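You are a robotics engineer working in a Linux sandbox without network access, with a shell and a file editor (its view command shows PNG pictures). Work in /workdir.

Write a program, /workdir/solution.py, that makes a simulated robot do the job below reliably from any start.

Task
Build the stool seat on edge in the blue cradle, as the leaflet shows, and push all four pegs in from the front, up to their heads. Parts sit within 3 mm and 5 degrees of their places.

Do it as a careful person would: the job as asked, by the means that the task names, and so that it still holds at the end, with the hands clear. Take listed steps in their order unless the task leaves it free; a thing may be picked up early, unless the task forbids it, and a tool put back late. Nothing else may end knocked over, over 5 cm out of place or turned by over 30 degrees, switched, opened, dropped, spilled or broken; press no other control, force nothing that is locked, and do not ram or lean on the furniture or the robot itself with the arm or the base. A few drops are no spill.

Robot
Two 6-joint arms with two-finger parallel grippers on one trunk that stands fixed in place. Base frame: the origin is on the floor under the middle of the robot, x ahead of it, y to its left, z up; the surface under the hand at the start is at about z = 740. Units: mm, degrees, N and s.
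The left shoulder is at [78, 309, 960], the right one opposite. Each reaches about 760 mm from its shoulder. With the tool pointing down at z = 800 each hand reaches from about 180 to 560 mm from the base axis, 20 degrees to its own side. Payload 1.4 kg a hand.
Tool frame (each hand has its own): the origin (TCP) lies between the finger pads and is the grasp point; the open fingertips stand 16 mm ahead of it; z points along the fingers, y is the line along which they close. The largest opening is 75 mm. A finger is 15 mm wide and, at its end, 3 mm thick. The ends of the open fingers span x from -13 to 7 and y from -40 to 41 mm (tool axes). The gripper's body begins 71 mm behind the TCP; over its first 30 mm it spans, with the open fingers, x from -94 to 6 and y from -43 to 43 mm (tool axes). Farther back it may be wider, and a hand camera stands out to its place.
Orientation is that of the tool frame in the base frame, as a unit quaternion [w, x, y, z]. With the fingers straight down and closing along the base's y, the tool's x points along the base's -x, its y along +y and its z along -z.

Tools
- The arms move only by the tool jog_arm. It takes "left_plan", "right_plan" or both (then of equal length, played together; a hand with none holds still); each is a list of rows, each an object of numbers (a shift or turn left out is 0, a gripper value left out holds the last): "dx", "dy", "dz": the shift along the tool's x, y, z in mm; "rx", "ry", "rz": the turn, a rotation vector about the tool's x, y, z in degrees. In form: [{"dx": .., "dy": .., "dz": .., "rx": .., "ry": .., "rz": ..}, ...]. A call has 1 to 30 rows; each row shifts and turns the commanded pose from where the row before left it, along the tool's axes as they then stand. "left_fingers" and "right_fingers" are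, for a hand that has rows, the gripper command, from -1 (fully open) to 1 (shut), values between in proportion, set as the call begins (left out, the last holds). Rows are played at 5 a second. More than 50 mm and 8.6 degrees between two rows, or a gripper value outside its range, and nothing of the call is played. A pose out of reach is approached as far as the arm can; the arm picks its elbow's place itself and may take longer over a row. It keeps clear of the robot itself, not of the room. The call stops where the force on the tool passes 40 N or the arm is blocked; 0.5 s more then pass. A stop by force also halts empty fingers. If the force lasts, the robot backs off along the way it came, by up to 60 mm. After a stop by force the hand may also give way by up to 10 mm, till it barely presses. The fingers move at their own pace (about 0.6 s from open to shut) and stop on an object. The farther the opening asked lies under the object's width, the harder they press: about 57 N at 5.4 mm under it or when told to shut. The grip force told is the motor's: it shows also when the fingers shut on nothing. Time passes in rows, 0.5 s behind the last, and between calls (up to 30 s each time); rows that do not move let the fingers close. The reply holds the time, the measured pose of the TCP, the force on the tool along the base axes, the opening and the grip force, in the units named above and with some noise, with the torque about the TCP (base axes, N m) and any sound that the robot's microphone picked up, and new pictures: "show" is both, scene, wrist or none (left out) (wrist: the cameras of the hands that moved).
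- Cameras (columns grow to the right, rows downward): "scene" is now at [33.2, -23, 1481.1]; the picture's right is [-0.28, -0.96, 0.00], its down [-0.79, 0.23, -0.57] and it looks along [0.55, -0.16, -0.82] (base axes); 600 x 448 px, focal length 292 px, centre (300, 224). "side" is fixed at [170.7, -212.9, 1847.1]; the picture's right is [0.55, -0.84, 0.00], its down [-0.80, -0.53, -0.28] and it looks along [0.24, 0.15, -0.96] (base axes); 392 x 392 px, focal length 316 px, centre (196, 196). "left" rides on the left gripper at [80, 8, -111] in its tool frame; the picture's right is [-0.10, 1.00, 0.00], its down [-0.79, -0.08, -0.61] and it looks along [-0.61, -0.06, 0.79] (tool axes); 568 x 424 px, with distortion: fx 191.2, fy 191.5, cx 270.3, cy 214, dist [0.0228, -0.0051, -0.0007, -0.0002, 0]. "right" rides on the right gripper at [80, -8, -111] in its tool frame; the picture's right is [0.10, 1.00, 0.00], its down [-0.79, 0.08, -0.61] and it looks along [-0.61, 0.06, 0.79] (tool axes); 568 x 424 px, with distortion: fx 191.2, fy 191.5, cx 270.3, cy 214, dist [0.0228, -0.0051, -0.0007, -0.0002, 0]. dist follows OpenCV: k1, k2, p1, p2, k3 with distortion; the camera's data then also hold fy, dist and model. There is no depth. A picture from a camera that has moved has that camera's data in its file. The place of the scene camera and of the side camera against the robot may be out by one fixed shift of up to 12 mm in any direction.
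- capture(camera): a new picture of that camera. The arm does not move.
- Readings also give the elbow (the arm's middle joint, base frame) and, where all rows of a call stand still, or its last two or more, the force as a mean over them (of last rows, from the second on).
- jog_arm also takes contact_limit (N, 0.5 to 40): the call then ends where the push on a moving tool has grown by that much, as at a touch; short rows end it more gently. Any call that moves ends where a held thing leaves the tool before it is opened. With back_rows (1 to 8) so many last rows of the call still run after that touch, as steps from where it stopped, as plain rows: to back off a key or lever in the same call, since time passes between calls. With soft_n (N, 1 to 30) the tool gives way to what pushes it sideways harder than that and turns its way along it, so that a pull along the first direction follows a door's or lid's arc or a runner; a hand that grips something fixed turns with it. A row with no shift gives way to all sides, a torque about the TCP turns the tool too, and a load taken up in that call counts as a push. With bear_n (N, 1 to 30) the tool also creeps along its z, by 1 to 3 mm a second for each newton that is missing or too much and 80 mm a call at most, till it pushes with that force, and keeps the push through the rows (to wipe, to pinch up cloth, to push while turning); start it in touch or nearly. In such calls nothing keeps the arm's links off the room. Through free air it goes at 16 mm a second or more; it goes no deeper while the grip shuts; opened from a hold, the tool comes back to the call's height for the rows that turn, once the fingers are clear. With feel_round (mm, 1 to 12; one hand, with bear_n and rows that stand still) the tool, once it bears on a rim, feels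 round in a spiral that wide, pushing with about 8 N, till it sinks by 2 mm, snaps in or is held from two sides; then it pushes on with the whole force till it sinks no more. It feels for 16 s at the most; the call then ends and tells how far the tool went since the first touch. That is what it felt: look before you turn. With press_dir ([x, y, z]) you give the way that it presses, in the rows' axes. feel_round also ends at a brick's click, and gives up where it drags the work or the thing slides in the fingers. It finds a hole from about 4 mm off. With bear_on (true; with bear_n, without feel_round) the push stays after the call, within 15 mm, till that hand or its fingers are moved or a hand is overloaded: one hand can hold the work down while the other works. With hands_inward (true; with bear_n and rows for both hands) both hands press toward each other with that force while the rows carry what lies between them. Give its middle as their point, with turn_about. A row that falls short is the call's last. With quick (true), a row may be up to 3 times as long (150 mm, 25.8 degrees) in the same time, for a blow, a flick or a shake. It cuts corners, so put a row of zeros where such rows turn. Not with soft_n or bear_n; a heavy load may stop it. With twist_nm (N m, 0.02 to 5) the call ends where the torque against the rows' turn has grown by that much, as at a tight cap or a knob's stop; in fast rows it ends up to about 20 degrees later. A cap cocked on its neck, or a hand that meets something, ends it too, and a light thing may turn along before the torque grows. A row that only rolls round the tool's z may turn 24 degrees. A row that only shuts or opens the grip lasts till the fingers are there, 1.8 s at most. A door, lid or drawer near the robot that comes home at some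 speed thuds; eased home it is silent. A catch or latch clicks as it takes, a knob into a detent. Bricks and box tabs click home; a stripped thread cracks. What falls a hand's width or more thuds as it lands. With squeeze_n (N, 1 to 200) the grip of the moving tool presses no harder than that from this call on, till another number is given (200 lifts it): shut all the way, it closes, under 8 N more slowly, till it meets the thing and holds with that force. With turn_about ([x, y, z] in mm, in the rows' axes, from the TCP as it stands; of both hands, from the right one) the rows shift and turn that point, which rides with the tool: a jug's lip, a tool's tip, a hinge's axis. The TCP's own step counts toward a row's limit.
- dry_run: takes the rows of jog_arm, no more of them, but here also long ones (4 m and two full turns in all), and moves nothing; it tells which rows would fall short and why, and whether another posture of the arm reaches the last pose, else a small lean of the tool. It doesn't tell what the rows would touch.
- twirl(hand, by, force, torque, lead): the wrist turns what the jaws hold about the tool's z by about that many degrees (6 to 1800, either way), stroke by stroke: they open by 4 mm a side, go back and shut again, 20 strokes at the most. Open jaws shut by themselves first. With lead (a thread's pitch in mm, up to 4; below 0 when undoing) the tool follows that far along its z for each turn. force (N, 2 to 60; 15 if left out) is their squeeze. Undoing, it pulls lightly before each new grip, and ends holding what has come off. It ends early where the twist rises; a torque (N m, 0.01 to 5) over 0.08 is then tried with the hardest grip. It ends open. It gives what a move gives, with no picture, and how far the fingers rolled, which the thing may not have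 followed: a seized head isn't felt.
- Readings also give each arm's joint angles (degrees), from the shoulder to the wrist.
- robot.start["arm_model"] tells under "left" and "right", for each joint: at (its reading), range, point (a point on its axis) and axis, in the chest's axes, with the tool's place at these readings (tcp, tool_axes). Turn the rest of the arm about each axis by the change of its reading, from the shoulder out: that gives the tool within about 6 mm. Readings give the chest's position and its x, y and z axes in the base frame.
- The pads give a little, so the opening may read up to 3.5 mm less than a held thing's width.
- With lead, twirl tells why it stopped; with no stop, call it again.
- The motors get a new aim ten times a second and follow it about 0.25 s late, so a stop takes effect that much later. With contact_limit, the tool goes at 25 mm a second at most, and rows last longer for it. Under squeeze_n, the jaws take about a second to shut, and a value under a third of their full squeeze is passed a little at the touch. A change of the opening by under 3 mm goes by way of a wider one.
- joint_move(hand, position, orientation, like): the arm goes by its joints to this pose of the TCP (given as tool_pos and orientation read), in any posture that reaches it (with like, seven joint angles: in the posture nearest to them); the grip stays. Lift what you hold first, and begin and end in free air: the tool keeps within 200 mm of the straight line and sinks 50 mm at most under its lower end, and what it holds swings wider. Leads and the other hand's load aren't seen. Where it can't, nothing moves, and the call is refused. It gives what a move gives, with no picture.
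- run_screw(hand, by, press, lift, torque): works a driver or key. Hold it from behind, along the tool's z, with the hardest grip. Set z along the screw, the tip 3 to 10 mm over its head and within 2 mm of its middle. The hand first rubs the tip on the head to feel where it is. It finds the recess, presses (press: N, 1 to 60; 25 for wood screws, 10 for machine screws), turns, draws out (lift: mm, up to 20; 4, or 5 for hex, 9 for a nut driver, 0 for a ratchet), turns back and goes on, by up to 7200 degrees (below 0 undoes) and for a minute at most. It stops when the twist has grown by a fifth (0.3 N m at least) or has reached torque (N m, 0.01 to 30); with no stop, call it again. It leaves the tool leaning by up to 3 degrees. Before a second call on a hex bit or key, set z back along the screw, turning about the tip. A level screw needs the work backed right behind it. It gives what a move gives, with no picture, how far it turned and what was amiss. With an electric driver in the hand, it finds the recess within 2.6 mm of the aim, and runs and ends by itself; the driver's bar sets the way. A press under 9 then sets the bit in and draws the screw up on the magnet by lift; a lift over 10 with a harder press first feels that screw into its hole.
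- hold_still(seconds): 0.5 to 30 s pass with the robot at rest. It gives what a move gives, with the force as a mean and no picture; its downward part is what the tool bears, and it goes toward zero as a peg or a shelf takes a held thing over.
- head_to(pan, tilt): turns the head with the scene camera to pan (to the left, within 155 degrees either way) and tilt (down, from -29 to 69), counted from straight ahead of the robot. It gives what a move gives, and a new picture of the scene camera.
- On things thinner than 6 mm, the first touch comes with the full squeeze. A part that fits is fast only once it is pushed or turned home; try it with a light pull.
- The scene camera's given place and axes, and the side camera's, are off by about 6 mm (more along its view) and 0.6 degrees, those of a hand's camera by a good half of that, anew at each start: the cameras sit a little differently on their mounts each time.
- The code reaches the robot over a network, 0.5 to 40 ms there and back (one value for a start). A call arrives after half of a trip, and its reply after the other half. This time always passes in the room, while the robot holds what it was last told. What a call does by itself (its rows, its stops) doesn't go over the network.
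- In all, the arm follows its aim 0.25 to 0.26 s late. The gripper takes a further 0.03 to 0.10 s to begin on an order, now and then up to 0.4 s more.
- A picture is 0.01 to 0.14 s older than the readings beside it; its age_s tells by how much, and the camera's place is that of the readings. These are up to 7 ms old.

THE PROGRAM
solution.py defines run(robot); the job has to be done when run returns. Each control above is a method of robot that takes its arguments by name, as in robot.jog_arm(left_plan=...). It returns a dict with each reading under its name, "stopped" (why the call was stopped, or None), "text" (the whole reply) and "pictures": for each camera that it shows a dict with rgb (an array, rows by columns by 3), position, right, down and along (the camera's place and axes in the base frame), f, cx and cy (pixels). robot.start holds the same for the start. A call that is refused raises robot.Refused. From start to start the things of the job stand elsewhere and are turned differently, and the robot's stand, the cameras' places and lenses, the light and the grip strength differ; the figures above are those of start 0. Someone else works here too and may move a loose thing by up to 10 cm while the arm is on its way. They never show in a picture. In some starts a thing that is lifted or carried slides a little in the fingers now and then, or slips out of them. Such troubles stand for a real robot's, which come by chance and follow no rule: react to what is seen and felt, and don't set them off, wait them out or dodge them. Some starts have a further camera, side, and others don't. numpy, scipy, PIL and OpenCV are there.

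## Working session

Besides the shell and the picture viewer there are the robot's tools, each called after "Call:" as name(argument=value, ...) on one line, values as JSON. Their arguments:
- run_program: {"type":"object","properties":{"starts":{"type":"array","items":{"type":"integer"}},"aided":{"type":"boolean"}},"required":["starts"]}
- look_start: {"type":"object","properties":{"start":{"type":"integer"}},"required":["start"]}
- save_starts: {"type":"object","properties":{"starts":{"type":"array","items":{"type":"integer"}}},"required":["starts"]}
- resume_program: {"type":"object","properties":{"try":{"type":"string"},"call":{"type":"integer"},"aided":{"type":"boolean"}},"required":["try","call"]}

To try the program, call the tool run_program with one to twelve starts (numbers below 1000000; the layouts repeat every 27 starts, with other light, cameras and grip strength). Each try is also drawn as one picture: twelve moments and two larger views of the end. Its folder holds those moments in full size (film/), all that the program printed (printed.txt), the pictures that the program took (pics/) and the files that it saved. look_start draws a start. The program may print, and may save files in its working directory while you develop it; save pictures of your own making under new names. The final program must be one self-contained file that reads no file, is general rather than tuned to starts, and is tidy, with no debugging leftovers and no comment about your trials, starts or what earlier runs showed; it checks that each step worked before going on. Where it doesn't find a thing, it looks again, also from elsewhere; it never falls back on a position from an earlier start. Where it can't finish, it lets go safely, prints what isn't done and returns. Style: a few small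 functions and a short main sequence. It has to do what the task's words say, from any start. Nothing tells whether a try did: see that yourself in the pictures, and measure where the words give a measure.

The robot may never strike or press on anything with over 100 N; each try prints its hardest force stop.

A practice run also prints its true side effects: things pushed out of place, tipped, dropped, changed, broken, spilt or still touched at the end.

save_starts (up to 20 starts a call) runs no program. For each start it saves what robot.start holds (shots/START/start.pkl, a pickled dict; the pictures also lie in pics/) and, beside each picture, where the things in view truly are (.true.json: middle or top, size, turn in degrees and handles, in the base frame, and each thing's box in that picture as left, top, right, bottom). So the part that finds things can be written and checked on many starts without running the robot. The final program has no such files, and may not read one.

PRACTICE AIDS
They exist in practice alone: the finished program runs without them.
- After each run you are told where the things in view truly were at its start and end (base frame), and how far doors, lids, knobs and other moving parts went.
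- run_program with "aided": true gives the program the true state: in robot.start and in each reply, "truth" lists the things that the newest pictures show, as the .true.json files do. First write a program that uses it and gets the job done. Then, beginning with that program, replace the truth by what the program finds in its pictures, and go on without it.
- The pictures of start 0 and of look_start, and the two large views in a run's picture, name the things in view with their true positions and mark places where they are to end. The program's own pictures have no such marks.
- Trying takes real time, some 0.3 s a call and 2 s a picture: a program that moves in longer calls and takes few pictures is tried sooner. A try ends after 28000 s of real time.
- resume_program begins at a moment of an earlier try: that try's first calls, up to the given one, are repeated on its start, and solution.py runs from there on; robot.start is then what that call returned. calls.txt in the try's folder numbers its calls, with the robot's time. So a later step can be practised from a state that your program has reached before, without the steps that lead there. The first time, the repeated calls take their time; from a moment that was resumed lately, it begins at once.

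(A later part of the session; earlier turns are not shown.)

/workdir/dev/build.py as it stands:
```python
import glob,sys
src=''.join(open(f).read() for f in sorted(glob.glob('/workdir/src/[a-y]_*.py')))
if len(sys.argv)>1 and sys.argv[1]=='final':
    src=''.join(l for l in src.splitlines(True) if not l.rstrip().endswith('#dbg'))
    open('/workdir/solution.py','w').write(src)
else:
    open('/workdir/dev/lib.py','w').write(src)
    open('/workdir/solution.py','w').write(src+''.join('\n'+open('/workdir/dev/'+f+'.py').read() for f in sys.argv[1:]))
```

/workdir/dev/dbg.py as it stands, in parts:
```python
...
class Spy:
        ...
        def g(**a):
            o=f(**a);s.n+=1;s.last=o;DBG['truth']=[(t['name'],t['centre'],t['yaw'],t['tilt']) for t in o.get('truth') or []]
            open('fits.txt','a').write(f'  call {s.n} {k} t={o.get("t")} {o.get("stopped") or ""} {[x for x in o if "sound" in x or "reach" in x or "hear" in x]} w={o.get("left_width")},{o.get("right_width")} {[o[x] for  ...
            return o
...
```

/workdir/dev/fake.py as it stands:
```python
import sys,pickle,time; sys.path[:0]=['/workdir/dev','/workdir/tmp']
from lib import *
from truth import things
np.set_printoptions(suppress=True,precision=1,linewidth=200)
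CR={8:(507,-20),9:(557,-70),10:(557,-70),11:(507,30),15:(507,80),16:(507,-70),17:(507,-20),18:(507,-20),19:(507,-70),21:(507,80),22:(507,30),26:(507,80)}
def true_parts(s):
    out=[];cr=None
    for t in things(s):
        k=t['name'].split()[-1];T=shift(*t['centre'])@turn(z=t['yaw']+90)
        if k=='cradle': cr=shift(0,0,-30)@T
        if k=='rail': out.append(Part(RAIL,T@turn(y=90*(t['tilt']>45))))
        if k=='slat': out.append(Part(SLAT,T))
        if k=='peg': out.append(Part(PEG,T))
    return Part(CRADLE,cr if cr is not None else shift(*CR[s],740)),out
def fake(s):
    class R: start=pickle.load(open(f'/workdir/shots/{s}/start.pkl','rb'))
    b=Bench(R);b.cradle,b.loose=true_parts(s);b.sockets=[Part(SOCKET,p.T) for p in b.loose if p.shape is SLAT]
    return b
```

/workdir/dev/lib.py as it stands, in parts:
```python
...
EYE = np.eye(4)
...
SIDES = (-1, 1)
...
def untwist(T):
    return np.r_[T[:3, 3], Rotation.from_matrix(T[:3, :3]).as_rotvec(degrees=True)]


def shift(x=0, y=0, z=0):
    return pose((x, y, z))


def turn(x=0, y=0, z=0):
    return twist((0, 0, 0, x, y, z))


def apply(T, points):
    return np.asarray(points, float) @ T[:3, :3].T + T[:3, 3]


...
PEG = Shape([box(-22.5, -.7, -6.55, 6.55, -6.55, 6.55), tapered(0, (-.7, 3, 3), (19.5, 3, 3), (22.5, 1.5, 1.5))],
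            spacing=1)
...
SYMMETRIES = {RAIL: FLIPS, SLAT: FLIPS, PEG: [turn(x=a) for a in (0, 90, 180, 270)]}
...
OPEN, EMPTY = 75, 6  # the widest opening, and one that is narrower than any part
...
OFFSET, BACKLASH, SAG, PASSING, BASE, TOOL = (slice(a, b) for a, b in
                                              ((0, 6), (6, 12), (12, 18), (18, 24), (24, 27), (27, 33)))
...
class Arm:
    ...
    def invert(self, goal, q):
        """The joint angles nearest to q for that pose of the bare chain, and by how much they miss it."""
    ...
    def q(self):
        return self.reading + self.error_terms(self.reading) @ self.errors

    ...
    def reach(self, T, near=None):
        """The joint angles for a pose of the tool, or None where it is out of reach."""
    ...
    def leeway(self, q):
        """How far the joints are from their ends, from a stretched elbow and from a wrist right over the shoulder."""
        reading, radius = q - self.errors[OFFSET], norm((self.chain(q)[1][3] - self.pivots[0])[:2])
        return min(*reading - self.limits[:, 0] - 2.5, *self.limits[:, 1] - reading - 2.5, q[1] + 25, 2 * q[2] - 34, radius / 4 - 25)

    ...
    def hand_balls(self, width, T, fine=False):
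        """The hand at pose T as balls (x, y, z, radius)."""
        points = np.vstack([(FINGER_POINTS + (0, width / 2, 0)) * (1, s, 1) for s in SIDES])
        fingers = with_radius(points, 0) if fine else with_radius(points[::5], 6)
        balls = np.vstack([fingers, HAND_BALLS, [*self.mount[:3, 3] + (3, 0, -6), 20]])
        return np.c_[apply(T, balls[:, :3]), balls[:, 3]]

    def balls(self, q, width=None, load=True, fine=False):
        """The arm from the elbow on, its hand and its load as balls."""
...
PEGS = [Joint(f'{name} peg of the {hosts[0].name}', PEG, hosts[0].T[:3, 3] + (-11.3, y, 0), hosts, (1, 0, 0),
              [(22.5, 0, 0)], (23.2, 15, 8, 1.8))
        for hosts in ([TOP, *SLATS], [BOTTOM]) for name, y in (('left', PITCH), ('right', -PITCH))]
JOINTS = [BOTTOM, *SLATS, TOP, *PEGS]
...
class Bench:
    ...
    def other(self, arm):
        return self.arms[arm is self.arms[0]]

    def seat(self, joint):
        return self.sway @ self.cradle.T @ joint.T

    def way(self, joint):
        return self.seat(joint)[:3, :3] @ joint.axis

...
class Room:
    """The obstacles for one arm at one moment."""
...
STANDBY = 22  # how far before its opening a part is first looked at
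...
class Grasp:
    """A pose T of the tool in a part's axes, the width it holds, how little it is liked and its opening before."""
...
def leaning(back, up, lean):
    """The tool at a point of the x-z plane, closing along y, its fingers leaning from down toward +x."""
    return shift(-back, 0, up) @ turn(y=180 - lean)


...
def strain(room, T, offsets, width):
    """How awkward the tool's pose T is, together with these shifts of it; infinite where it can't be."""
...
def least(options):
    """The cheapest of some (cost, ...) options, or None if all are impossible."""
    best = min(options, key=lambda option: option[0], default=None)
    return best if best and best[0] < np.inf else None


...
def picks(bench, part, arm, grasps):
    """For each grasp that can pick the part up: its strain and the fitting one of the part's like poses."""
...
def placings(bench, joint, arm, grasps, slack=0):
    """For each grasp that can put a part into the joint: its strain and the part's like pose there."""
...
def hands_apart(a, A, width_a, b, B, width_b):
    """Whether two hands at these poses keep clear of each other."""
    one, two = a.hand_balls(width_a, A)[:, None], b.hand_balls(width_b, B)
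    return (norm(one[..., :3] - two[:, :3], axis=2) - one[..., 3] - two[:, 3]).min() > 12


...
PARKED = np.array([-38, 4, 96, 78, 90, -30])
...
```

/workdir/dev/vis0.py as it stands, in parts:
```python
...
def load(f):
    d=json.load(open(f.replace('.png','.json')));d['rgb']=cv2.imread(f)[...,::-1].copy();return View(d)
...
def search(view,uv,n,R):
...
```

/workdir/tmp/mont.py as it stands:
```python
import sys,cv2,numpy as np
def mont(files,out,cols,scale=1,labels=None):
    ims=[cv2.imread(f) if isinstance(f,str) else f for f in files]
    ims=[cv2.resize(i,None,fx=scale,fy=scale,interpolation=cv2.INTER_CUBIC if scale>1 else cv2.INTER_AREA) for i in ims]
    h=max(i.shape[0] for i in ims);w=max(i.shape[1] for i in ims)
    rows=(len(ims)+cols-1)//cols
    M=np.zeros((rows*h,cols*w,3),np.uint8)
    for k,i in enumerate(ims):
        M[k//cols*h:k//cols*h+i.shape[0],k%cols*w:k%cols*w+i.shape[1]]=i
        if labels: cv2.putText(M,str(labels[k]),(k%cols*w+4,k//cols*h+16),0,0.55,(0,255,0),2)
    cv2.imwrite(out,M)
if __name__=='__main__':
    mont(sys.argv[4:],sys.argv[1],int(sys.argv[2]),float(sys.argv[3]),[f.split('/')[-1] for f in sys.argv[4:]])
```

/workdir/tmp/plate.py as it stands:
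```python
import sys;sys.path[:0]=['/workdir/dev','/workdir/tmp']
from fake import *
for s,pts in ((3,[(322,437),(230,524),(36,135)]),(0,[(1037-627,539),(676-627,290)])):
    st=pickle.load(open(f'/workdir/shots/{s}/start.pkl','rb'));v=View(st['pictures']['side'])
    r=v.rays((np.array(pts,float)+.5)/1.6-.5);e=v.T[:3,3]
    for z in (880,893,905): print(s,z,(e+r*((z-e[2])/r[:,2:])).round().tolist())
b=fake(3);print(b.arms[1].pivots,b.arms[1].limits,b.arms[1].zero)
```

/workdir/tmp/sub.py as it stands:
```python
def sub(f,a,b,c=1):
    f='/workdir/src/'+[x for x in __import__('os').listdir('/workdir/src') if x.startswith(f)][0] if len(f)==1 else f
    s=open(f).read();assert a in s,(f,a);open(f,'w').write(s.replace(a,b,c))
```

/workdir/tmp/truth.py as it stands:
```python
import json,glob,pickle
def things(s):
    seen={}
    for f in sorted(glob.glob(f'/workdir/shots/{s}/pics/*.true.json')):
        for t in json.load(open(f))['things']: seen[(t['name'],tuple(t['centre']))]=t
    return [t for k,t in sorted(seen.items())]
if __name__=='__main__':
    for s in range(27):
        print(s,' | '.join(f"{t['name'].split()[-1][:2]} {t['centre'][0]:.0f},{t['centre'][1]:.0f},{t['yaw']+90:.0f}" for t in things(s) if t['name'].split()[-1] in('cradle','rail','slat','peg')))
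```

Call:
run_program(starts=[3])

```text
start 3: the program ran to its end; ended at 7 s after 17 calls; force stops 0; side effects: none; picture: runs/048_start3/film.png
truly, at the start (base frame, mm): seat slat middle [512.0, -15.0, 859.0], turned -135.0 degrees; seat slat middle [569.0, -72.0, 859.0], turned -135.0 degrees; seat slat middle [625.0, -128.0, 859.0], turned -135.0 degrees; mortised rail middle [116.0, -720.0, 755.0], turned -52.0 degrees; square peg middle [456.0, -114.0, 756.0], turned -135.0 degrees; square peg middle [199.0, -451.0, 756.0], turned -133.0 degrees; mortised rail middle [355.0, -548.0, 764.0], turned -120.0 degrees; square peg middle [527.0, -185.0, 756.0], turned -135.0 degrees; square peg middle [272.0, -518.0, 756.0], turned -133.0 degrees; seat cradle middle [380.0, -337.0, 770.0], turned -135.0 degrees; parts board middle [191.0, -532.0, 744.0], turned -133.0 degrees; seat leaflet middle [585.0, -542.0, 873.0], turned -135.0 degrees
truly, at the end (base frame, mm): seat slat middle [512.0, -15.0, 859.0], turned -135.0 degrees; seat slat middle [569.0, -72.0, 859.0], turned -135.0 degrees; seat slat middle [625.0, -128.0, 859.0], turned -135.0 degrees; mortised rail middle [116.0, -720.0, 755.0], turned -52.0 degrees; square peg middle [456.0, -114.0, 756.0], turned -135.0 degrees; square peg middle [199.0, -451.0, 756.0], turned -133.0 degrees; mortised rail middle [355.0, -548.0, 764.0], turned -120.0 degrees; square peg middle [527.0, -185.0, 756.0], turned -135.0 degrees; square peg middle [272.0, -518.0, 756.0], turned -133.0 degrees; parts board middle [191.0, -532.0, 744.0], turned -133.0 degrees; seat cradle middle [380.0, -337.0, 770.0], turned -135.0 degrees; seat leaflet middle [585.0, -542.0, 873.0], turned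 -135.0 degrees
```

```bash
cd /workdir && grep -v "^  call\|^     " runs/048_start3/fits.txt | cut -c1-260
```

```text
right l24 [-10.   1. 149.   9. 103.  33.] [  1.  -9. 158.  14. 107.  44.] every row is in reach
right l26 [ -9.   0. 151.   7. 105.  33.] [  3. -10. 159.  12. 109.  44.] [70] the arm would meet the robot's body 5.0
right l27 [ -9.  -0. 152.   6. 106.  33.] [  3. -10. 160.  12. 110.  45.] [60, 65, 70] the arm would meet the robot's body 4.0
right l28 [ -8.  -1. 153.   5. 106.  33.] [  4. -11. 161.  11. 111.  45.] [55, 60, 65, 70] the arm would meet the robot's body 4.0
right l29 [ -8.  -1. 153.   4. 107.  34.] [  5. -11. 161.  10. 112.  46.] [50, 55, 60, 65, 70] the arm would meet the robot's body 5.0
right l30 [ -7.  -2. 154.   3. 108.  34.] [  5. -12. 162.  10. 113.  46.] [40, 45, 50, 55, 60, 65, 70] the arm would meet the robot's body 4.0
right l31 [ -7.  -2. 155.   2. 109.  34.] [  6. -12. 162.   9. 114.  47.] [35, 40, 45, 50, 55, 60, 65, 70] the arm would meet the robot's body 3.0
right l32 [ -6.  -2. 156.   1. 109.  34.] [  7. -12. 163.   8. 115.  47.] [35, 40, 45, 50, 55, 60, 65, 70] the arm would meet the robot's body 4.0
right l35 [ -5.  -3. 158.  -3. 112.  35.] [  9. -13. 165.   6. 118.  49.] [35, 40, 45, 50, 55, 60, 65, 70] the arm would meet the robot's body 5.0
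right l38 [ -3.  -4. 160.  -7. 114.  35.] [ 12. -14. 166.   4. 121.  51.] [30, 35, 40, 45, 50, 55, 60, 65, 70] the arm would meet the robot's body 3.0
left l50 [ 74.  80.  27.  26. 112.  19.] [ 77.  68.  51.  16. 114.  22.] [45, 50, 55, 60, 65, 70] the arm would meet the robot's body 4.0
left l54 [ 74.  81.  27.  21. 113.  18.] [ 77.  65.  59.   6. 116.  20.] [45, 50, 55, 60, 65, 70] the arm would meet the robot's body 4.0
left l58 [ 75.  87.  17.  21. 115.  17.] [ 78.  64.  65.  -2. 117.  19.] [45, 50, 55, 60, 65, 70] the arm would meet the robot's body 4.0
left l62 [ 75.  79.  37.   5. 116.  15.] [ 78.  63.  70. -10. 119.  17.] [70] the arm would meet the robot's body 8.0
left l66 [ 76.  76.  46.  -5. 118.  14.] [ 79.  63.  74. -19. 121.  15.] [70] the arm would meet the robot's body 4.0
```

```bash
cd /workdir && export OMP_NUM_THREADS=1 OPENBLAS_NUM_THREADS=1 && find runs -name dry.pkl; cat > tmp/gd.py <<'E'
import sys,glob,re;sys.path[:0]=['/workdir/dev','/workdir/tmp']
from fake import *
b=fake(3)
def dist(a,q,lo,hi):
    B=a.balls(q,20,False,True);lo,hi=np.array(lo),np.array(hi)
    l=np.abs(B[:,:3]-(lo+hi)/2)-(hi-lo)/2;d=norm(l.clip(0),axis=1)+l.max(1).clip(None,0)-B[:,3]
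    k=d.argmin();return f'{d[k]:5.0f} ball{k-len(B)} {B[k].round().astype(int)}'
def show(name,a,q): print(name,q.round().astype(int),dist(a,q,(-200,-400,740),(168,400,930)),'|',dist(a,q,(-78,-425,873),(156,425,895)))
j=PEGS[3];L,R=b.arms
for l,back in ((24,72),(26,65),(28,51),(30,36),(32,31),(35,30),(38,27),(45,23),(52,21)):
    show(f'r{l}',R,R.invert(shift(*-back*b.way(j))@b.seat(j)@leaning(20.5,12,l),np.array((0,0,140,10,110,35.)))[0])
for l,back in ((50,41),(54,41),(58,41),(62,62),(66,66),(62,45),(62,30),(62,10),(66,45),(66,30),(66,10)):
    show(f'l{l} {back}',L,L.invert(shift(*-back*b.way(j))@b.seat(j)@leaning(20.5,12,l),np.array((75,70,50,10,115,18.)))[0])
for n,Rm,x,y,z in (('down',leaning(0,0,0),170,-100,800),('down',leaning(0,0,0),172,-480,800),('l45',leaning(0,0,45),321,-100,760),('l45',leaning(0,0,45),214,-480,760),('l45',leaning(0,0,45),324,-100,800),('l70',leaning(0,0,70),394,-100,740),('l70',leaning(0,0,70),394,-480,740)):
    show(f'{n} {y} {z}',R,R.invert(shift(x,y,z)@Rm,np.array((0,0,140,10,90,0.)))[0])
for f in glob.glob('runs/*/dry.pkl'):
    if '048' in f: continue
    for path,t in pickle.load(open(f,'rb')):
        m=re.search(r'\(row (\d+): ([^;]*); short by ([\d.]+)',t)
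        if m and 'body' in m.group(2): show('x2 '+m.group(3),L,path[int(m.group(1))-1])
E
python3 tmp/gd.py
```

```text
runs/028_start9/dry.pkl
runs/048_start3/dry.pkl
runs/027_start1/dry.pkl
r24 [  2  -9 158  14 107  44]   -26 ball-8 [ 162 -232  873   20] |   -14 ball-8 [ 162 -232  873   20]
r26 [  1  -9 159  12 108  43]   -23 ball-8 [ 165 -236  869   20] |   -10 ball-8 [ 165 -236  869   20]
r28 [ -1  -8 158   8 109  41]   -15 ball-8 [ 173 -244  864   20] |    -1 ball-8 [ 173 -244  864   20]
r30 [ -2  -6 158   5 110  38]    -6 ball-8 [ 182 -253  860   20] |     9 ball-8 [ 182 -253  860   20]
r32 [ -2  -6 159   3 111  38]    -4 ball-8 [ 184 -255  855   20] |    13 ball-8 [ 184 -255  855   20]
r35 [ -1  -7 161  -1 114  39]    -5 ball-8 [ 183 -254  848   20] |    17 ball-8 [ 183 -254  848   20]
r38 [  0  -7 163  -4 116  39]    -4 ball-8 [ 184 -254  841   20] |    22 ball-8 [ 184 -254  841   20]
r45 [  4  -6 167 -14 122  39]    -4 ball-8 [ 184 -254  824   20] |    36 ball-9 [ 198 -257  846   14]
r52 [  8  -3 171 -26 129  39]    -4 ball-8 [ 184 -255  806   20] |    38 ball-10 [ 204 -263  853   14]
l50 41 [ 75  80  26  28 113  21]    -6 ball-8 [ 182 -230  812   20] |    25 ball-10 [ 191 -250  857   14]
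l54 41 [ 76  74  42  15 115  19]    -6 ball-8 [ 182 -230  802   20] |    23 ball-12 [ 207 -266  927   38]
l58 41 [ 76  71  51   5 116  18]    -6 ball-2 [ 180 -195  970   48] |    14 ball-12 [ 201 -260  920   38]
l62 62 [ 78  64  67  -9 119  17]   -25 ball-12 [ 181 -239  912   38] |    -8 ball-12 [ 181 -239  912   38]
l66 66 [ 79  63  73 -18 120  15]   -35 ball-1 [ 169 -242  943   48] |   -19 ball-12 [ 172 -231  904   38]
l62 45 [ 77  68  59  -5 118  16]   -21 ball-2 [ 171 -183  957   48] |     2 ball-12 [ 193 -251  912   38]
l62 30 [ 76  72  51  -2 117  16]   -18 ball-2 [ 181 -194  957   48] |    12 ball-12 [ 203 -262  912   38]
l62 10 [ 75  79  37   5 116  15]   -11 ball-2 [ 194 -208  956   48] |    24 ball-2 [ 194 -208  956   48]
l66 45 [ 77  67  64 -14 119  14]   -35 ball-2 [ 166 -175  943   48] |    -5 ball-12 [ 187 -246  904   38]
l66 30 [ 77  71  57 -11 119  14]   -33 ball-2 [ 175 -186  943   48] |     3 ball-2 [ 175 -186  943   48]
l66 10 [ 76  76  46  -5 118  14]   -24 ball-2 [ 188 -200  942   48] |     9 ball-2 [ 188 -200  942   48]
down -100 800 [ 52  12 137  31  90  52]   -33 ball-8 [  86 -108  917   20] |     2 ball-8 [  86 -108  917   20]
down -480 800 [-49   9 140  31  90 -49]    33 ball-14 [ 180 -450  886   18] |    17 ball-14 [ 180 -450  886   18]
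l45 -100 760 [ 49  23 147 -24 122  39]    -9 ball-8 [ 179 -108  783   20] |    44 ball-2 [ 208 -131  971   48]
l45 -480 760 [-69  14 160 -14  49 -62]    27 ball-2 [ 119 -457  979   48] |    17 ball-12 [ 136 -480  901   38]
l45 -100 800 [ 48  13 145 -12 122  39]    -6 ball-8 [ 182 -108  823   20] |    32 ball-9 [ 193 -100  846   14]
l70 -100 740 [ 46  51 146 -79 133  20]    -9 ball-2 [ 207 -147  873   48] |     3 ball-2 [ 207 -147  873   48]
l70 -480 740 [-43  52 149 -84  50 -18]     2 ball-2 [ 204 -435  871   48] |     1 ball-2 [ 204 -435  871   48]
x2 12.0 [ 67  56  60  62  64 -49]    -8 ball-168 [ 160 -186  916    0] |     7 ball-202 [ 163 -175  885    0]
x2 6.0 [ 47  52 146 -48 118  -8]   -15 ball-2 [201 148 870  48] |    -3 ball-2 [201 148 870  48]
x2 12.0 [ 64  58 117 -31 110  41]   -23 ball-3 [193  22 909  48] |    -9 ball-3 [193  22 909  48]
x2 8.0 [ 38  19 139  32  84 -45]    12 ball-17 [198 184 862  18] |    26 ball-17 [198 184 862  18]
x2 4.0 [  8  62 156 -43  34 -64]   -11 ball-21 [173 215 736  18] |     6 ball-2 [206 278 855  48]
x2 3.0 [ 53  31 127   6 121  54]    -9 ball-8 [179  49 798  20] |    53 ball-10 [212  42 836  14]
x2 4.0 [-15  50 138   3 120 -42]    15 ball-9 [189 419 822  14] |    29 ball-8 [172 438 828  20]
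x2 13.0 [ 16  28 131  50  73  -9]   -13 ball-8 [175 279 933  20] |    22 ball-8 [175 279 933  20]
x2 12.0 [-13  41 123  70  65 -37]   -10 ball-144 [158 283 817   0] |    22 ball-8 [181 385 929  20]
x2 14.0 [-19  33 121  69  86   9]    -1 ball-144 [167 326 837   0] |    31 ball-110 [181 341 855   0]
x2 9.0 [-23  16 146   6  72 -32]    -2 ball-8 [181 412 838  20] |    23 ball-8 [181 412 838  20]
x2 8.0 [ 56  25 161 -25 120 -42]   -33 ball-12 [173 143 871  38] |   -21 ball-12 [173 143 871  38]
x2 11.0 [ 37  42 123  53  80 -69]    -1 ball-268 [167 212 747   0] |    42 ball-29 [198 125 830  18]
x2 6.0 [ 52  14 128  83 113  74]   -35 ball-144 [133 253 895   0] |   -10 ball-240 [140 221 885   0]
x2 10.0 [-28  38 114  81 108  -3]    -7 ball-240 [157 393 880   0] |    -7 ball-129 [145 418 880   0]
x2 3.0 [ 39   1 161 -17 126 -11]    -8 ball-8 [180 273 861  20] |     7 ball-8 [180 273 861  20]
x2 10.0 [  5  35 122  68  81  18]    -6 ball-144 [162 260 834   0] |    32 ball-110 [180 270 852   0]
x2 6.0 [  5  -3 140  49  88  -5]    26 ball-8 [141 310 976  20] |    47 ball-230 [203 265 864   0]
x2 11.0 [ 10  36 124  63  81  -8]    -7 ball-264 [161 248 814   0] |    43 ball-218 [185 238 841   0]
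x2 9.0 [ 18  17 130  75  79 -26]   -45 ball-265 [121 258 885   0] |   -11 ball-259 [129 253 884   0]
x2 4.0 [-29  32 116  75  90 -54]    -6 ball-264 [161 394 846   0] |    20 ball-240 [172 397 861   0]
x2 7.0 [ 38  52 156 -53 123 -33]   -26 ball-2 [190 197 878  48] |   -14 ball-2 [190 197 878  48]
x2 9.0 [ -8  29 128  70 119 -22]   -10 ball-230 [158 389 884   0] |    -3 ball-249 [152 404 876   0]
x2 9.0 [ -1  31 122  72  99  55]     3 ball-144 [171 296 838   0] |    32 ball-110 [186 297 861   0]
x2 6.0 [  7  54 165 -57 113  73]   -30 ball-2 [186 284 887  48] |   -18 ball-2 [186 284 887  48]
x2 35.0 [ 67  67  76 -13  91  94]   -32 ball-8 [ 156 -260  820   20] |    28 ball-3 [221 -86 933  48]
x2 14.0 [ 50  54 147 -19 121  48]   -26 ball-2 [190 147 864  48] |   -13 ball-2 [190 147 864  48]
x2 18.0 [63 41 89 23 53 86]   -18 ball-144 [ 150 -206  872    0] |    -3 ball-137 [ 153 -206  877    0]
x2 15.0 [ 17  11 136  53  78  43]    -7 ball-144 [161 202 831   0] |    18 ball-98 [172 217 864   0]
x2 8.0 [-38   0 157  24  52 -90]    -7 ball-12 [198 398 938  38] |     2 ball-10 [168 434 869  14]
x2 10.0 [ 44  39 154  -6  83 -41]   -42 ball-17 [144 206 766  18] |    -4 ball-2 [195 168 914  48]
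x2 15.0 [-31  44 125  28  94 -19]     7 ball-8 [169 426 841  20] |    15 ball-8 [169 426 841  20]
x2 7.0 [-33  12 157  21  43   9]   -37 ball-8 [118 285 913  20] |    -2 ball-8 [118 285 913  20]
x2 16.0 [  7  27 128  63  84 -61]     4 ball-264 [172 304 817   0] |    36 ball-204 [191 297 862   0]
x2 4.0 [ 46  39 120  48  94 -12]    15 ball-8 [203 205 905  20] |    28 ball-8 [203 205 905  20]
x2 6.0 [ 65 -17  55  37  60  26]   234 ball-7 [  35  352 1212   48] |   269 ball-7 [  35  352 1212   48]Traceback (most recent call last):
  File "/workdir/tmp/gd.py", line 18, in <module>
    for path,t in pickle.load(open(f,'rb')):
        ^^^^^^
ValueError: too many values to unpack (expected 2)
```

```bash
cd /workdir && cat runs/046_start*/fits.txt | grep -o "w=[-0-9.]*,[-0-9.]*" | tr ',=' '\n\n' | grep -v w | awk '$1<16{c[int($1*2+100)/2-50]++} END{for(k in c) print k,c[k]}' | sort -n; cat tmp/sub.py; cat tmp/mc.py
```

```text
0 629
12 23
12.5 368
13 340
def sub(f,a,b,c=1):
    f='/workdir/src/'+[x for x in __import__('os').listdir('/workdir/src') if x.startswith(f)][0] if len(f)==1 else f
    s=open(f).read();assert a in s,(f,a);open(f,'w').write(s.replace(a,b,c))
import sys,time;sys.path[:0]=['/workdir/dev','/workdir/tmp']
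import lib
from fake import *
lib.log=lambda *a:None
def job(s):
    rng=np.random.default_rng(s);out=[]
    for k in range(8):
        b=fake(s)
        for a in b.arms: a.reading=PARKED.astype(float)
        for j in JOINTS[:5]: b.built[j]=0
        b.loose=[p for p in b.loose if p.shape is PEG];p=b.loose[k%4];T0=p.T.copy();b.loose=[p]
        for _ in range(100):
            d=rng.uniform(30,100);ang=rng.uniform(0,7);p.T=shift(d*np.cos(ang),d*np.sin(ang))@T0@turn(z=rng.normal()*10)
            b.loose=[];g=Room(b,b.arms[0],floor=-50).gap(with_radius(apply(p.T,PEG.points[::3]),0));b.loose=[p]
            if g>2: break
        f={a.name[0]:picks(b,p,a,GRASPS[PEG]) for a in b.arms}
        kinds={min(GRASPS[PEG].index(g) for g in v) for v in f.values() if v}
        out.append(f"{'NONE' if not kinds else 'ends' if min(kinds)>=24 else 'ok'}"+('' if kinds and min(kinds)<24 else f'({p.T[0,3]:.0f},{p.T[1,3]:.0f} gap{g:.0f})'))
    return f'{s} '+' '.join(out)
from multiprocessing import Pool
for r in Pool(2).imap(job,range(27)): print(r,flush=True)
```

```bash
cd /workdir && export OMP_NUM_THREADS=1 OPENBLAS_NUM_THREADS=1 && PYTHONPATH=tmp python3 - <<'E'
from sub import sub
sub('d','OPEN, EMPTY = 75, 6 ','OPEN, EMPTY = 75, 2.5 ')
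sub('d','(-44, 0, -155, 38)','(-44, 0, -155, 35)')
sub('e','''                   (EYE, [(-200, -400, 740), (168, 400, 930)]), (EYE, [(-200, -90, 840), (70, 90, 1600)])]  # the trunk
''','''                   *((EYE, bounds) for bounds in TRUNK)]
''')
sub('e','''BOARD = 9  # the parts boards' height over the table
''','''BOARD = 9  # the parts boards' height over the table
# The robot's own body as boxes: pedestal, plate, the head's pole and the arms' feet.
TRUNK = [[(-200, -205, 0), (158, 205, 808)], [(-200, -430, 808), (156, 430, 893)], [(-200, -90, 893), (70, 90, 1600)],
         [(0, 240, 893), (120, 360, 1000)], [(0, -360, 893), (120, -240, 1000)]]
''')
sub('g','''GRASPS = {
''','''FLAT = Grasp(leaning(21.5, 7, 64), 14, 9, 40)  # a peg can't be picked up like this, only be taken from the other hand
GRASPS = {
''')
sub('g','''((45, 12), (38, 12.5), (52, 11))]''','''((45, 12), (38, 12.5), (52, 11), (25, 13))]''')
sub('g','''for s in SIDES for lean in (0, 20, 40)],  # by its ends
''','''for s in SIDES for lean in (0, 20, 40)]  # by its ends
    + [Grasp(turn(z=180) @ leaning(22.5, 11.5, lean), 6, 8, 32) for lean in (20, 40)] + [FLAT],  # by its shaft
''')
sub('g','''    back = -(joint.depth + STANDBY + 3 - slack) * bench.way(joint)
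    found = {grasp: least((strain(room, seat @ S @ grasp.T, [back], grasp.width + 6), S)
''','''    end = seat @ shift(*-min(slack, joint.enough / 2) * joint.axis)
    back = -(joint.depth + STANDBY + 3 - 2 * slack) * bench.way(joint)
    found = {grasp: least((strain(room, end @ S @ grasp.T, [back], grasp.width + 6), S)
''')
sub('g','''             if hands_apart(giver, give.T, give.gape, taker, S @ take.T, take.gape)]''','''             if hands_apart(shape, giver, give, taker, take, S)]''')
sub('g','''def hands_apart(a, A, width_a, b, B, width_b):
    """Whether two hands at these poses keep clear of each other."""
    one, two = a.hand_balls(width_a, A)[:, None], b.hand_balls(width_b, B)
    return (norm(one[..., :3] - two[:, :3], axis=2) - one[..., 3] - two[:, 3]).min() > 12
''','''def hands_apart(shape, giver, give, taker, take, like):
    """Whether two hands can hold a part at once, the second grasp being meant for that like pose of it."""
    one, two = giver.hand_balls(give.gape, give.T)[:, None], taker.hand_balls(take.gape, like @ take.T)
    gap = (norm(one[..., :3] - two[:, :3], axis=2) - one[..., 3] - two[:, 3]).min()
    return gap > 12 or shape is PEG and give.width < 9  # a peg is held out by its shaft
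''')
sub('h','''        return {}
    return fitting[taker] or {grasp: grasp.cost + 3 for grasp in GRASPS[shape] if any(
        hands_apart(taker, grasp.T, grasp.gape, giver, S @ last.T, last.gape) for last in fitting[giver] for S in SYMMETRIES[shape])}''','''        return fitting[taker] if {*fitting[giver], *fitting[taker]} == {FLAT} else {}
    return fitting[taker] or {grasp: grasp.cost + 3 for grasp in GRASPS[shape] if any(
        hands_apart(shape, taker, grasp, giver, last, S) for last in fitting[giver] for S in SYMMETRIES[shape])}''')
E
python3 dev/build.py dbg; cat > tmp/ha.py <<'E'
import sys;sys.path[:0]=['/workdir/dev','/workdir/tmp']
from fake import *
b=fake(3);L,R=b.arms
for n,give in enumerate(GRASPS[PEG]):
    out=[]
    for S in SYMMETRIES[PEG]:
        r=[]
        for fine,wg,wt in ((False,give.gape,FLAT.gape),(True,give.width,FLAT.gape),(True,give.width,14),(True,give.gape,14)):
            one,two=R.hand_balls(wg,give.T,fine)[:,None],L.hand_balls(wt,S@FLAT.T,fine)
            r.append(round((norm(one[...,:3]-two[:,:3],axis=2)-one[...,3]-two[:,3]).min()))
        out.append(r)
    if n<9 or n>26: print(n,give.width,give.gape,untwist(give.T).round(),out)
E
python3 tmp/ha.py; python3 tmp/plan.py 3
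```

```text
0 14 48 [-20.   0.  12.   0. 135.   0.] [[-39, -39, -39, -39], [-5, -3, -3, -3], [-21, -21, -21, -21], [-5, 1, 2, 2]]
1 14 48 [-20.   0.  12.   0. 142.   0.] [[-39, -39, -39, -39], [-4, 1, 1, 2], [-8, -4, -4, -4], [-4, 1, 1, 2]]
2 14 48 [-20.   0.  11.   0. 128.   0.] [[-40, -40, -40, -40], [-17, -17, -17, -17], [-38, -38, -38, -38], [-14, -14, -14, -14]]
3 14 48 [-20.   0.  13.   0. 155.   0.] [[-32, -32, -32, -32], [-4, 1, 1, 1], [-6, 9, 1, 12], [-4, 1, 1, 1]]
4 14 48 [-12.   0.  12.   0. 180.   0.] [[-21, -21, -21, -21], [-6, 2, 1, 1], [-7, 8, 1, 12], [-6, 2, 1, 1]]
5 14 48 [-17.   0.  12.   0. 160.   0.] [[-37, -37, -37, -37], [-8, 2, 2, 3], [-7, 9, 2, 12], [-8, 2, 2, 3]]
6 14 48 [ -12.    0.   12. -180.    0.    0.] [[-33, -33, -33, -33], [-5, 2, 1, 1], [-7, 8, 0, 11], [-5, 2, 1, 1]]
7 14 48 [  -4.   -0.   12. -176.    0.   39.] [[-12, -12, -12, -12], [-4, 1, 1, 1], [-8, 8, 3, 12], [-4, 1, 1, 1]]
8 14 48 [   1.   -0.   12. -166.    0.   69.] [[-9, 3, 1, 7], [-5, 2, 2, 3], [-8, 10, 2, 13], [-5, 2, 2, 3]]
27 45 62 [  0.   0.  12. 127. 127.  -0.] [[-7, -7, -10, -10], [-9, 3, 1, 1], [3, 5, 2, 3], [1, 2, 3, 2]]
28 45 62 [ -0.   6.  12. 116. 116. -21.] [[-11, -6, -8, -8], [-7, 3, 2, 2], [2, 9, 2, 2], [-9, 3, 2, 2]]
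29 45 62 [ -0.  11.  12. 104. 104. -38.] [[-12, -8, -7, -15], [-5, 3, 2, 2], [2, 8, 2, 2], [-2, 2, 3, 3]]
30 45 62 [   0.    0.   12. -127.  127.    0.] [[-7, -7, -10, -10], [1, 2, 3, 2], [3, 5, 2, 3], [-9, 3, 1, 1]]
31 45 62 [  -0.   -6.   12. -116.  116.   21.] [[-11, -6, -8, -8], [-9, 3, 2, 2], [2, 9, 2, 2], [-7, 3, 2, 2]]
32 45 62 [  -0.  -11.   12. -104.  104.   38.] [[-12, -8, -7, -15], [-2, 2, 3, 3], [2, 8, 2, 2], [-5, 3, 2, 2]]
33 6 32 [  22.   -0.   12. -177.    0.   31.] [[-7, 5, 5, 5], [-1, 2, 6, 7], [2, 18, 12, 14], [-1, 2, 6, 7]]
34 6 32 [  22.   -0.   12. -169.    0.   62.] [[-5, 14, 6, 8], [0, 6, 7, 7], [3, 19, 13, 14], [0, 6, 7, 7]]
35 14 40 [-22.   0.   7.   0. 116.   0.] [[-70, -70, -70, -70], [-17, -17, -17, -17], [-22, -22, -22, -22], [-27, -27, -27, -27]]
3 16s R:r0+0 LR:l0+0 LR:l0+0 L:l0+3 R:r1+2 LR:r0+0 R:r0+2 LR:r0LAY :NOPICK rrrrrrrr
```

```bash
cd /workdir && export OMP_NUM_THREADS=1 OPENBLAS_NUM_THREADS=1 && cat > tmp/l4.py <<'E'
import sys;sys.path[:0]=['/workdir/dev','/workdir/tmp']
import lib
from fake import *
lib.log=lambda *a:None
b=fake(3)
for a in b.arms: a.reading=PARKED.astype(float)
for j in JOINTS[:7]: b.built[j]=0
b.loose=[p for p in b.loose if p.shape is PEG]
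G=GRASPS[PEG]
for j in PEGS[2:]:
  for a in b.arms:
    print(j.name,a.name,{G.index(g):round(c,1) for g,(c,S) in placings(b,j,a,G).items()},{G.index(g):round(c,1) for g,(c,S) in placings(b,j,a,G,4).items()})
j=PEGS[3];a=b.arms[0];seat=b.seat(j);room=Room(b,a,more=[(PEG,seat)],floor=0,alone=True)
for back in (0,4,25,40,48):
    T=shift(*-back*b.way(j))@seat@FLAT.T;q=a.reach(T)
    if q is None: print(back,None);continue
    B=a.balls(q,20,False,True);g=[room.gap(x[None]) for x in B];k=np.argmin(g)
    print(back,q,a.leeway(q),round(g[k],1),k-len(B),B[k])
for p in b.loose:
  for a in b.arms: print(p.T[:3,3],a.name,{G.index(g):round(c,1) for g,(c,S) in picks(b,p,a,G).items()})
E
python3 tmp/l4.py
```

```text
left peg of the bottom rail left {0: np.float64(3.2), 9: np.float64(3.2), 18: np.float64(3.2), 35: np.float64(0.6)} {0: np.float64(1.8), 2: 0, 9: np.float64(1.8), 11: 0, 18: np.float64(1.8), 20: 0, 35: 0}
left peg of the bottom rail right {0: np.float64(1.0), 9: np.float64(1.0), 18: np.float64(1.0), 35: np.float64(0.8)} {0: 0, 1: 0, 2: 0, 9: 0, 10: 0, 11: 0, 18: 0, 19: 0, 20: 0, 35: np.float64(0.2)}
right peg of the bottom rail left {} {35: np.float64(1.8)}
right peg of the bottom rail right {} {}
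0 [ 75.   82.2  33.4   3.8 116.7  14.2] 28.854189457032327 1.2 -148 [ 329.  -369.4  799.3    0. ]
4 [ 75.2  80.2  37.4   1.8 116.8  14.3] 32.91922919227864 3.4 -145 [ 318.1 -362.8  782.2    0. ]
25 [ 76.2  73.   52.3  -5.6 117.8  14.9] 42.47866742783374 7.0 -7 [ 125.    35.4 1037.2   48. ]
40 [ 77.   69.3  60.   -9.4 118.4  15.3] 46.24211712947684 2.0 -7 [ 120.    40.  1053.6   48. ]
48 [ 77.4  67.5  63.7 -11.2 118.8  15.6] 48.00683889039037 -2.3 -12 [ 187.1 -245.9  903.    35. ]
[ 199. -451.  756.] left {}
[ 199. -451.  756.] right {}
[ 272. -518.  756.] left {}
[ 272. -518.  756.] right {4: np.float64(0.0), 13: np.float64(0.0), 22: np.float64(0.0), 27: np.float64(0.0), 28: np.float64(0.6), 30: np.float64(0.0), 31: np.float64(1.1), 32: np.float64(2.5)}
[ 456. -114.  756.] left {0: np.float64(0.1), 1: np.float64(0.1), 2: np.float64(0.1), 3: np.float64(0.2), 5: np.float64(1.6), 9: np.float64(0.1), 10: np.float64(0.1), 11: np.float64(0.1), 12: np.float64(0.2), 14: np.float64(1.6), 18: np.float64(0.1), 19: np.float64(0.1), 20: np.float64(0.1), 21: np.float64(0.2), 23: np.float64(1.6)}
[ 456. -114.  756.] right {0: np.float64(0.1), 1: np.float64(0.1), 2: np.float64(0.1), 3: np.float64(0.2), 4: np.float64(0.0), 5: np.float64(0.5), 6: np.float64(1.2), 7: np.float64(2.9), 9: np.float64(0.1), 10: np.float64(0.1), 11: np.float64(0.1), 12: np.float64(0.2), 13: np.float64(0.0), 14: np.float64(0.5), 15: np.float64(1.2), 16: np.float64(2.9), 18: np.float64(0.1), 19: np.float64(0.1), 20: np.float64(0.1), 21: np.float64(0.2), 22: np.float64(0.0), 23: np.float64(0.5), 24: np.float64(1.2), 25: np.float64(2.9), 30: np.float64(0.2), 31: np.float64(0.5), 32: np.float64(0.3)}
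[ 527. -185.  756.] left {0: np.float64(1.0), 2: np.float64(0.1), 9: np.float64(1.0), 11: np.float64(0.1), 18: np.float64(1.0), 20: np.float64(0.1)}
[ 527. -185.  756.] right {0: np.float64(0.1), 1: np.float64(0.1), 2: np.float64(0.1), 3: np.float64(0.2), 5: np.float64(0.5), 6: np.float64(2.5), 9: np.float64(0.1), 10: np.float64(0.1), 11: np.float64(0.1), 12: np.float64(0.2), 14: np.float64(0.5), 15: np.float64(2.5), 18: np.float64(0.1), 19: np.float64(0.1), 20: np.float64(0.1), 21: np.float64(0.2), 23: np.float64(0.5), 24: np.float64(2.5), 30: np.float64(3.6)}
```

```bash
cd /workdir && export OMP_NUM_THREADS=1 OPENBLAS_NUM_THREADS=1 && sed -i 's/(3,\[(322,437),(230,524),(36,135)\])/(3,[(95,352),(117,352),(110,342)])/; s/(0,\[(1037-627,539),(676-627,290)\])/(0,[(777-627,500),(801-627,500)])/' tmp/plate.py && python3 tmp/plate.py | head -6; PYTHONPATH=tmp python3 - <<'E'
from sub import sub
sub('d','(-44, 0, -155, 35)','(-44, 0, -155, 33)')
sub('e','''[(-200, -430, 808), (156, 430, 893)], [(-200, -90, 893), (70, 90, 1600)],
         [(0, 240, 893), (120, 360, 1000)], [(0, -360, 893), (120, -240, 1000)]]''','''[(-200, -425, 808), (156, 425, 882)], [(-200, -90, 882), (55, 90, 1600)],
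         [(0, 240, 882), (120, 360, 1000)], [(0, -360, 882), (120, -240, 1000)]]''')
sub('e','*((EYE, bounds) for bounds in TRUNK)]','*((shift(*arm.errors[BASE]), bounds) for bounds in TRUNK)]')
sub('g','''    + [Grasp(turn(z=180) @ leaning(22.5, 11.5, lean), 6, 8, 32) for lean in (20, 40)] + [FLAT],  # by its shaft''',
'''    + [Grasp(leaning(-11.5, 10.5, 0), 6, 8, 32), Grasp(leaning(-17, 14.5, -30), 6, 8, 32), FLAT],  # by its shaft''')
sub('g','''    one, two = giver.hand_balls(give.gape, give.T)[:, None], taker.hand_balls(take.gape, like @ take.T)
    gap = (norm(one[..., :3] - two[:, :3], axis=2) - one[..., 3] - two[:, 3]).min()
    return gap > 12 or shape is PEG and give.width < 9  # a peg is held out by its shaft
''','''    one = giver.hand_balls(give.width, give.T, fine=shape is PEG)[:, None]
    two = taker.hand_balls(take.width, like @ take.T, fine=shape is PEG)
    return (norm(one[..., :3] - two[:, :3], axis=2) - one[..., 3] - two[:, 3]).min() > (4.5 if shape is PEG else 12)
''')
E
python3 dev/build.py dbg; python3 tmp/ha.py | tail -3; python3 tmp/l4.py | sed 's/np.float64//g' | cut -c1-250;  python3 tmp/plan.py 3
```

```text
3 880 [[-50.0, -13.0, 880.0], [-19.0, -42.0, 880.0], [-16.0, -18.0, 880.0]]
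3 893 [[-49.0, -16.0, 893.0], [-18.0, -46.0, 893.0], [-15.0, -22.0, 893.0]]
3 905 [[-47.0, -20.0, 905.0], [-17.0, -49.0, 905.0], [-14.0, -25.0, 905.0]]
0 880 [[-44.0, -1.0, 880.0], [-21.0, -37.0, 880.0]]
0 893 [[-41.0, -4.0, 893.0], [-18.0, -40.0, 893.0]]
0 905 [[-39.0, -7.0, 905.0], [-16.0, -42.0, 905.0]]
33 6 32 [ 12.   0.  10.   0. 180.   0.] [[-24, -24, -24, -24], [3, 8, 8, 8], [-4, 16, 8, 10], [3, 8, 8, 8]]
34 6 32 [  17.    0.   14.   -0. -150.   -0.] [[-4, 15, 8, 10], [2, 13, 7, 8], [2, 18, 11, 13], [2, 13, 7, 8]]
35 14 40 [-22.   0.   7.   0. 116.   0.] [[-70, -70, -70, -70], [-17, -17, -17, -17], [-22, -22, -22, -22], [-27, -27, -27, -27]]
left peg of the bottom rail left {0: (3.2), 9: (3.2), 18: (3.2), 35: (0.6)} {0: (1.8), 2: 0, 9: (1.8), 11: 0, 18: (1.8), 20: 0, 35: 0}
left peg of the bottom rail right {0: (1.0), 9: (1.0), 18: (1.0), 35: (0.8)} {0: 0, 1: 0, 2: 0, 9: 0, 10: 0, 11: 0, 18: 0, 19: 0, 20: 0, 35: (0.2)}
right peg of the bottom rail left {35: (2.8)} {35: (1.8)}
right peg of the bottom rail right {} {}
0 [ 75.   82.2  33.4   3.8 116.7  14.2] 28.854189457032327 1.2 -148 [ 329.  -369.4  799.3    0. ]
4 [ 75.2  80.2  37.4   1.8 116.8  14.3] 32.91922919227864 3.4 -145 [ 318.1 -362.8  782.2    0. ]
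25 [ 76.2  73.   52.3  -5.6 117.8  14.9] 42.47866742783374 7.0 -149 [ 309.2 -353.9  799.3    0. ]
40 [ 77.   69.3  60.   -9.4 118.4  15.3] 46.24211712947684 9.3 -12 [ 192.7 -251.6  903.    33. ]
48 [ 77.4  67.5  63.7 -11.2 118.8  15.6] 48.00683889039037 4.5 -12 [ 187.1 -245.9  903.    33. ]
[ 199. -451.  756.] left {}
[ 199. -451.  756.] right {}
[ 272. -518.  756.] left {}
[ 272. -518.  756.] right {4: (0.0), 13: (0.0), 22: (0.0), 27: (0.0), 28: (0.6), 30: (0.0), 31: (1.1), 32: (2.5)}
[ 456. -114.  756.] left {0: (0.1), 1: (0.1), 2: (0.1), 3: (0.2), 5: (1.6), 9: (0.1), 10: (0.1), 11: (0.1), 12: (0.2), 14: (1.6), 18: (0.1), 19: (0.1), 20: (0.1), 21: (0.2), 23: (1.6)}
[ 456. -114.  756.] right {0: (0.1), 1: (0.1), 2: (0.1), 3: (0.2), 4: (0.0), 5: (0.5), 6: (1.2), 7: (2.9), 9: (0.1), 10: (0.1), 11: (0.1), 12: (0.2), 13: (0.0), 14: (0.5), 15: (1.2), 16: (2.9), 18: (0.1), 19: (0.1), 20: (0.1), 21: (0.2), 22: (0.0), 2
[ 527. -185.  756.] left {0: (1.0), 2: (0.1), 9: (1.0), 11: (0.1), 18: (1.0), 20: (0.1)}
[ 527. -185.  756.] right {0: (0.1), 1: (0.1), 2: (0.1), 3: (0.2), 5: (0.5), 6: (2.5), 9: (0.1), 10: (0.1), 11: (0.1), 12: (0.2), 14: (0.5), 15: (2.5), 18: (0.1), 19: (0.1), 20: (0.1), 21: (0.2), 23: (0.5), 24: (2.5), 30: (3.6)}
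3 16s R:r0+0 LR:l0+0 LR:l0+0 L:l0+3 R:r1+2 LR:r0+0 R:r0+2 LR:r0LAY L:NOPICK rrrrrrrr
```

```bash
cd /workdir && export OMP_NUM_THREADS=1 OPENBLAS_NUM_THREADS=1 && cat > tmp/l5.py <<'E'
import sys;sys.path[:0]=['/workdir/dev','/workdir/tmp']
import lib
from fake import *
lib.log=lambda *a:None
b=fake(3)
for a in b.arms: a.reading=PARKED.astype(float)
for j in JOINTS[:7]: b.built[j]=0
b.loose=[p for p in b.loose if p.shape is PEG]
G=GRASPS[PEG];a=b.arms[1]
for p in b.loose[:]:
  print(p.T[:3,3],untwist(p.T).round())
  if p.T[1,3]>-400: continue
  room=Room(b,a,alone=True)
  for k in (4,27,28,29,30,31,32,33,34):
    g=G[k];out=[]
    for up in (0,45,90):
        T=shift(z=up)@p.T@g.T
        wrist,rest=(apply(P,(-44,0,-170))-a.pivots[0] for P in (T,a.rest))
        swing=np.degrees(np.arctan2(wrist[1],wrist[0])-np.arctan2(rest[1],rest[0]))
        q,miss=a.invert(T,np.r_[a.zero[0]+swing*a.axes[0,2],20,80,20,90,0])
        B=a.balls(q,g.gape,False,True);gs=[room.gap(x[None]) for x in B];n=np.argmin(gs)
        out.append(f'{q.round().astype(int)} m{miss:.0f} lw{a.leeway(q):.0f} c{gs[n]:.0f} {n-len(B)} {B[n,:3].round().astype(int)}')
    print(k,*out,sep=' | ')
E
python3 tmp/l5.py
```

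```text
[ 199. -451.  756.] [ 199. -451.  756.    0.    0.  -43.]
4 | [-47  16 143  22  90  -4] m0 lw30 c-17 -8 [ 123 -392  885] | [-47   7 139  34  90  -4] m0 lw32 c12 -8 [ 123 -392  930] | [-47   0 134  46  90  -4] m0 lw25 c12 -8 [ 123 -392  975]
27 | [-59  12 148  20  90  74] m0 lw24 c-8 -152 [ 148 -414  836] | [-59   2 145  34  90  74] m0 lw27 c-5 -172 [ 151 -416  868] | [-59  -6 139  47  90  74] m0 lw19 c5 -222 [ 156 -430  878]
28 | [-41   9 150  21 110  92] m0 lw23 c-7 -178 [ 149 -417  832] | [-41  -1 146  36 110  92] m0 lw24 c-5 -178 [ 149 -417  877] | [-41  -8 140  49 110  92] m0 lw17 c5 -224 [ 159 -427  885]
29 | [-24  18 144  33 128 114] m0 lw2 c-34 -1 [ 291 -405  913] | [-24   9 141  45 128 114] m0 lw2 c-42 -1 [ 291 -405  958] | [-24   1 136  58 128 114] m0 lw2 c-38 -1 [ 291 -405 1003]
30 | [-35  11 150  19  90 -82] m0 lw22 c-4 -30 [ 152 -410  836] | [-35   0 146  34  90 -82] m0 lw25 c-5 -1 [ 261 -442  979] | [-35  -7 140  47  90 -82] m0 lw18 c5 -1 [ 261 -442 1024]
31 | [ -53   10  148   25   70 -101] m0 lw15 c-7 -34 [ 145 -418  838] | [ -53    1  144   39   70 -101] m0 lw15 c-6 -54 [ 150 -417  870] | [ -53   -6  138   52   70 -101] m0 lw15 c4 -100 [ 160 -426  878]
32 | [ -69   22  139   39   55 -118] m14 lw-2 c-7 -42 [ 149 -415  860] | [ -69   12  137   51   55 -118] m14 lw-2 c-4 -76 [ 152 -419  872] | [ -69    5  132   63   55 -118] m14 lw-2 c3 -102 [ 157 -426  885]
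33 | [-46  20 137  23  90  -3] m0 lw35 c-18 -8 [ 140 -408  884] | [-46  11 134  35  90  -3] m0 lw36 c27 -8 [ 140 -408  929] | [-46   5 129  46  90  -3] m0 lw30 c32 -8 [ 140 -408  974]
34 | [-46  46 105  59  91  -2] m0 lw27 c-1 -2 [ 326 -572  957] | [-46  39 105  66  91  -2] m0 lw19 c-1 -2 [ 326 -572 1002] | [-46  34 102  74  91  -2] m0 lw11 c2 -1 [ 324 -570  963]
[ 272. -518.  756.] [ 272. -518.  756.    0.    0.  -43.]
4 | [-46  31 117  32  90  -3] m0 lw54 c3 -144 [ 277 -486  752] | [-46  25 114  41  90  -3] m0 lw45 c3 -1 [ 323 -568  979] | [-46  20 110  50  90  -3] m0 lw35 c3 -1 [ 323 -568 1024]
27 | [-54  27 125  28  90  79] m0 lw36 c3 -264 [ 252 -490  752] | [-54  20 122  38  90  79] m0 lw36 c20 -8 [ 323 -451  930] | [-54  15 117  49  90  79] m0 lw36 c9 -8 [ 323 -451  975]
28 | [-42  25 126  29 110  91] m0 lw24 c2 -264 [ 252 -490  751] | [-42  18 123  40 110  91] m0 lw24 c12 -8 [ 351 -421  894] | [-42  13 118  50 110  91] m0 lw24 c12 -8 [ 351 -421  939]
29 | [-30  31 121  38 129 107] m0 lw9 c-5 -8 [ 369 -402  804] | [-30  24 118  48 129 107] m0 lw9 c6 -12 [ 325 -461  960] | [-30  19 114  58 129 107] m0 lw9 c8 -12 [ 325 -461 1005]
30 | [-38  26 126  28  90 -85] m0 lw31 c3 -144 [ 242 -500  752] | [-38  19 123  38  90 -85] m0 lw31 c11 -26 [ 305 -439  899] | [-38  14 118  48  90 -85] m0 lw31 c5 -26 [ 305 -439  944]
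31 | [-50  26 124  32  70 -97] m0 lw18 c2 -144 [ 242 -500  751] | [-50  19 121  42  70 -97] m0 lw18 c34 -145 [ 245 -502  796] | [-50  14 116  52  70 -97] m0 lw18 c33 -26 [ 277 -468  966]
32 | [ -61   34  117   44   52 -113] m0 lw2 c2 -144 [ 243 -500  751] | [ -61   27  115   53   52 -113] m0 lw2 c35 -145 [ 245 -502  796] | [ -61   21  111   62   52 -113] m0 lw2 c60 -158 [ 299 -580  934]
33 | [-45  35 111  34  90  -2] m0 lw51 c-20 -1 [ 340 -584  933] | [-45  29 108  43  90  -2] m0 lw43 c-20 -1 [ 340 -584  978] | [-45  25 103  52  90  -2] m0 lw33 c-20 -1 [ 340 -584 1023]
34 | [-45  64  68  78  91  -2] m0 lw8 c-79 -2 [ 399 -638  957] | [-45  59  67  84  91  -2] m0 lw2 c-78 -1 [ 397 -636  918] | [-45  55  64  88  91  -2] m17 lw-2 c-78 -1 [ 401 -640  963]
[ 456. -114.  756.] [ 456. -114.  756.    0.    0.  -45.]
[ 527. -185.  756.] [ 527. -185.  756.    0.    0.  -45.]
```

```bash
cd /workdir && export OMP_NUM_THREADS=1 OPENBLAS_NUM_THREADS=1 && python3 - <<'E'
import sys;sys.path[:0]=['/workdir/dev','/workdir/tmp']
from fake import *
for s in range(27):
    c,_=true_parts(s)
    for t in things(s):
        if 'leaflet' in t['name']: print(s,apply(inv(c.T),t['centre']).round(),t['size'],t['yaw'],t['tilt'],end=' ; ')
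E
python3 tmp/mont.py tmp/m.png 2 1.3 shots/3/pics/000_scene.png shots/4/pics/000_side.png
```

```text
3 [290.  -0. 133.] [420.0, 193.0, 265.0] -135.0 0 ; 
```

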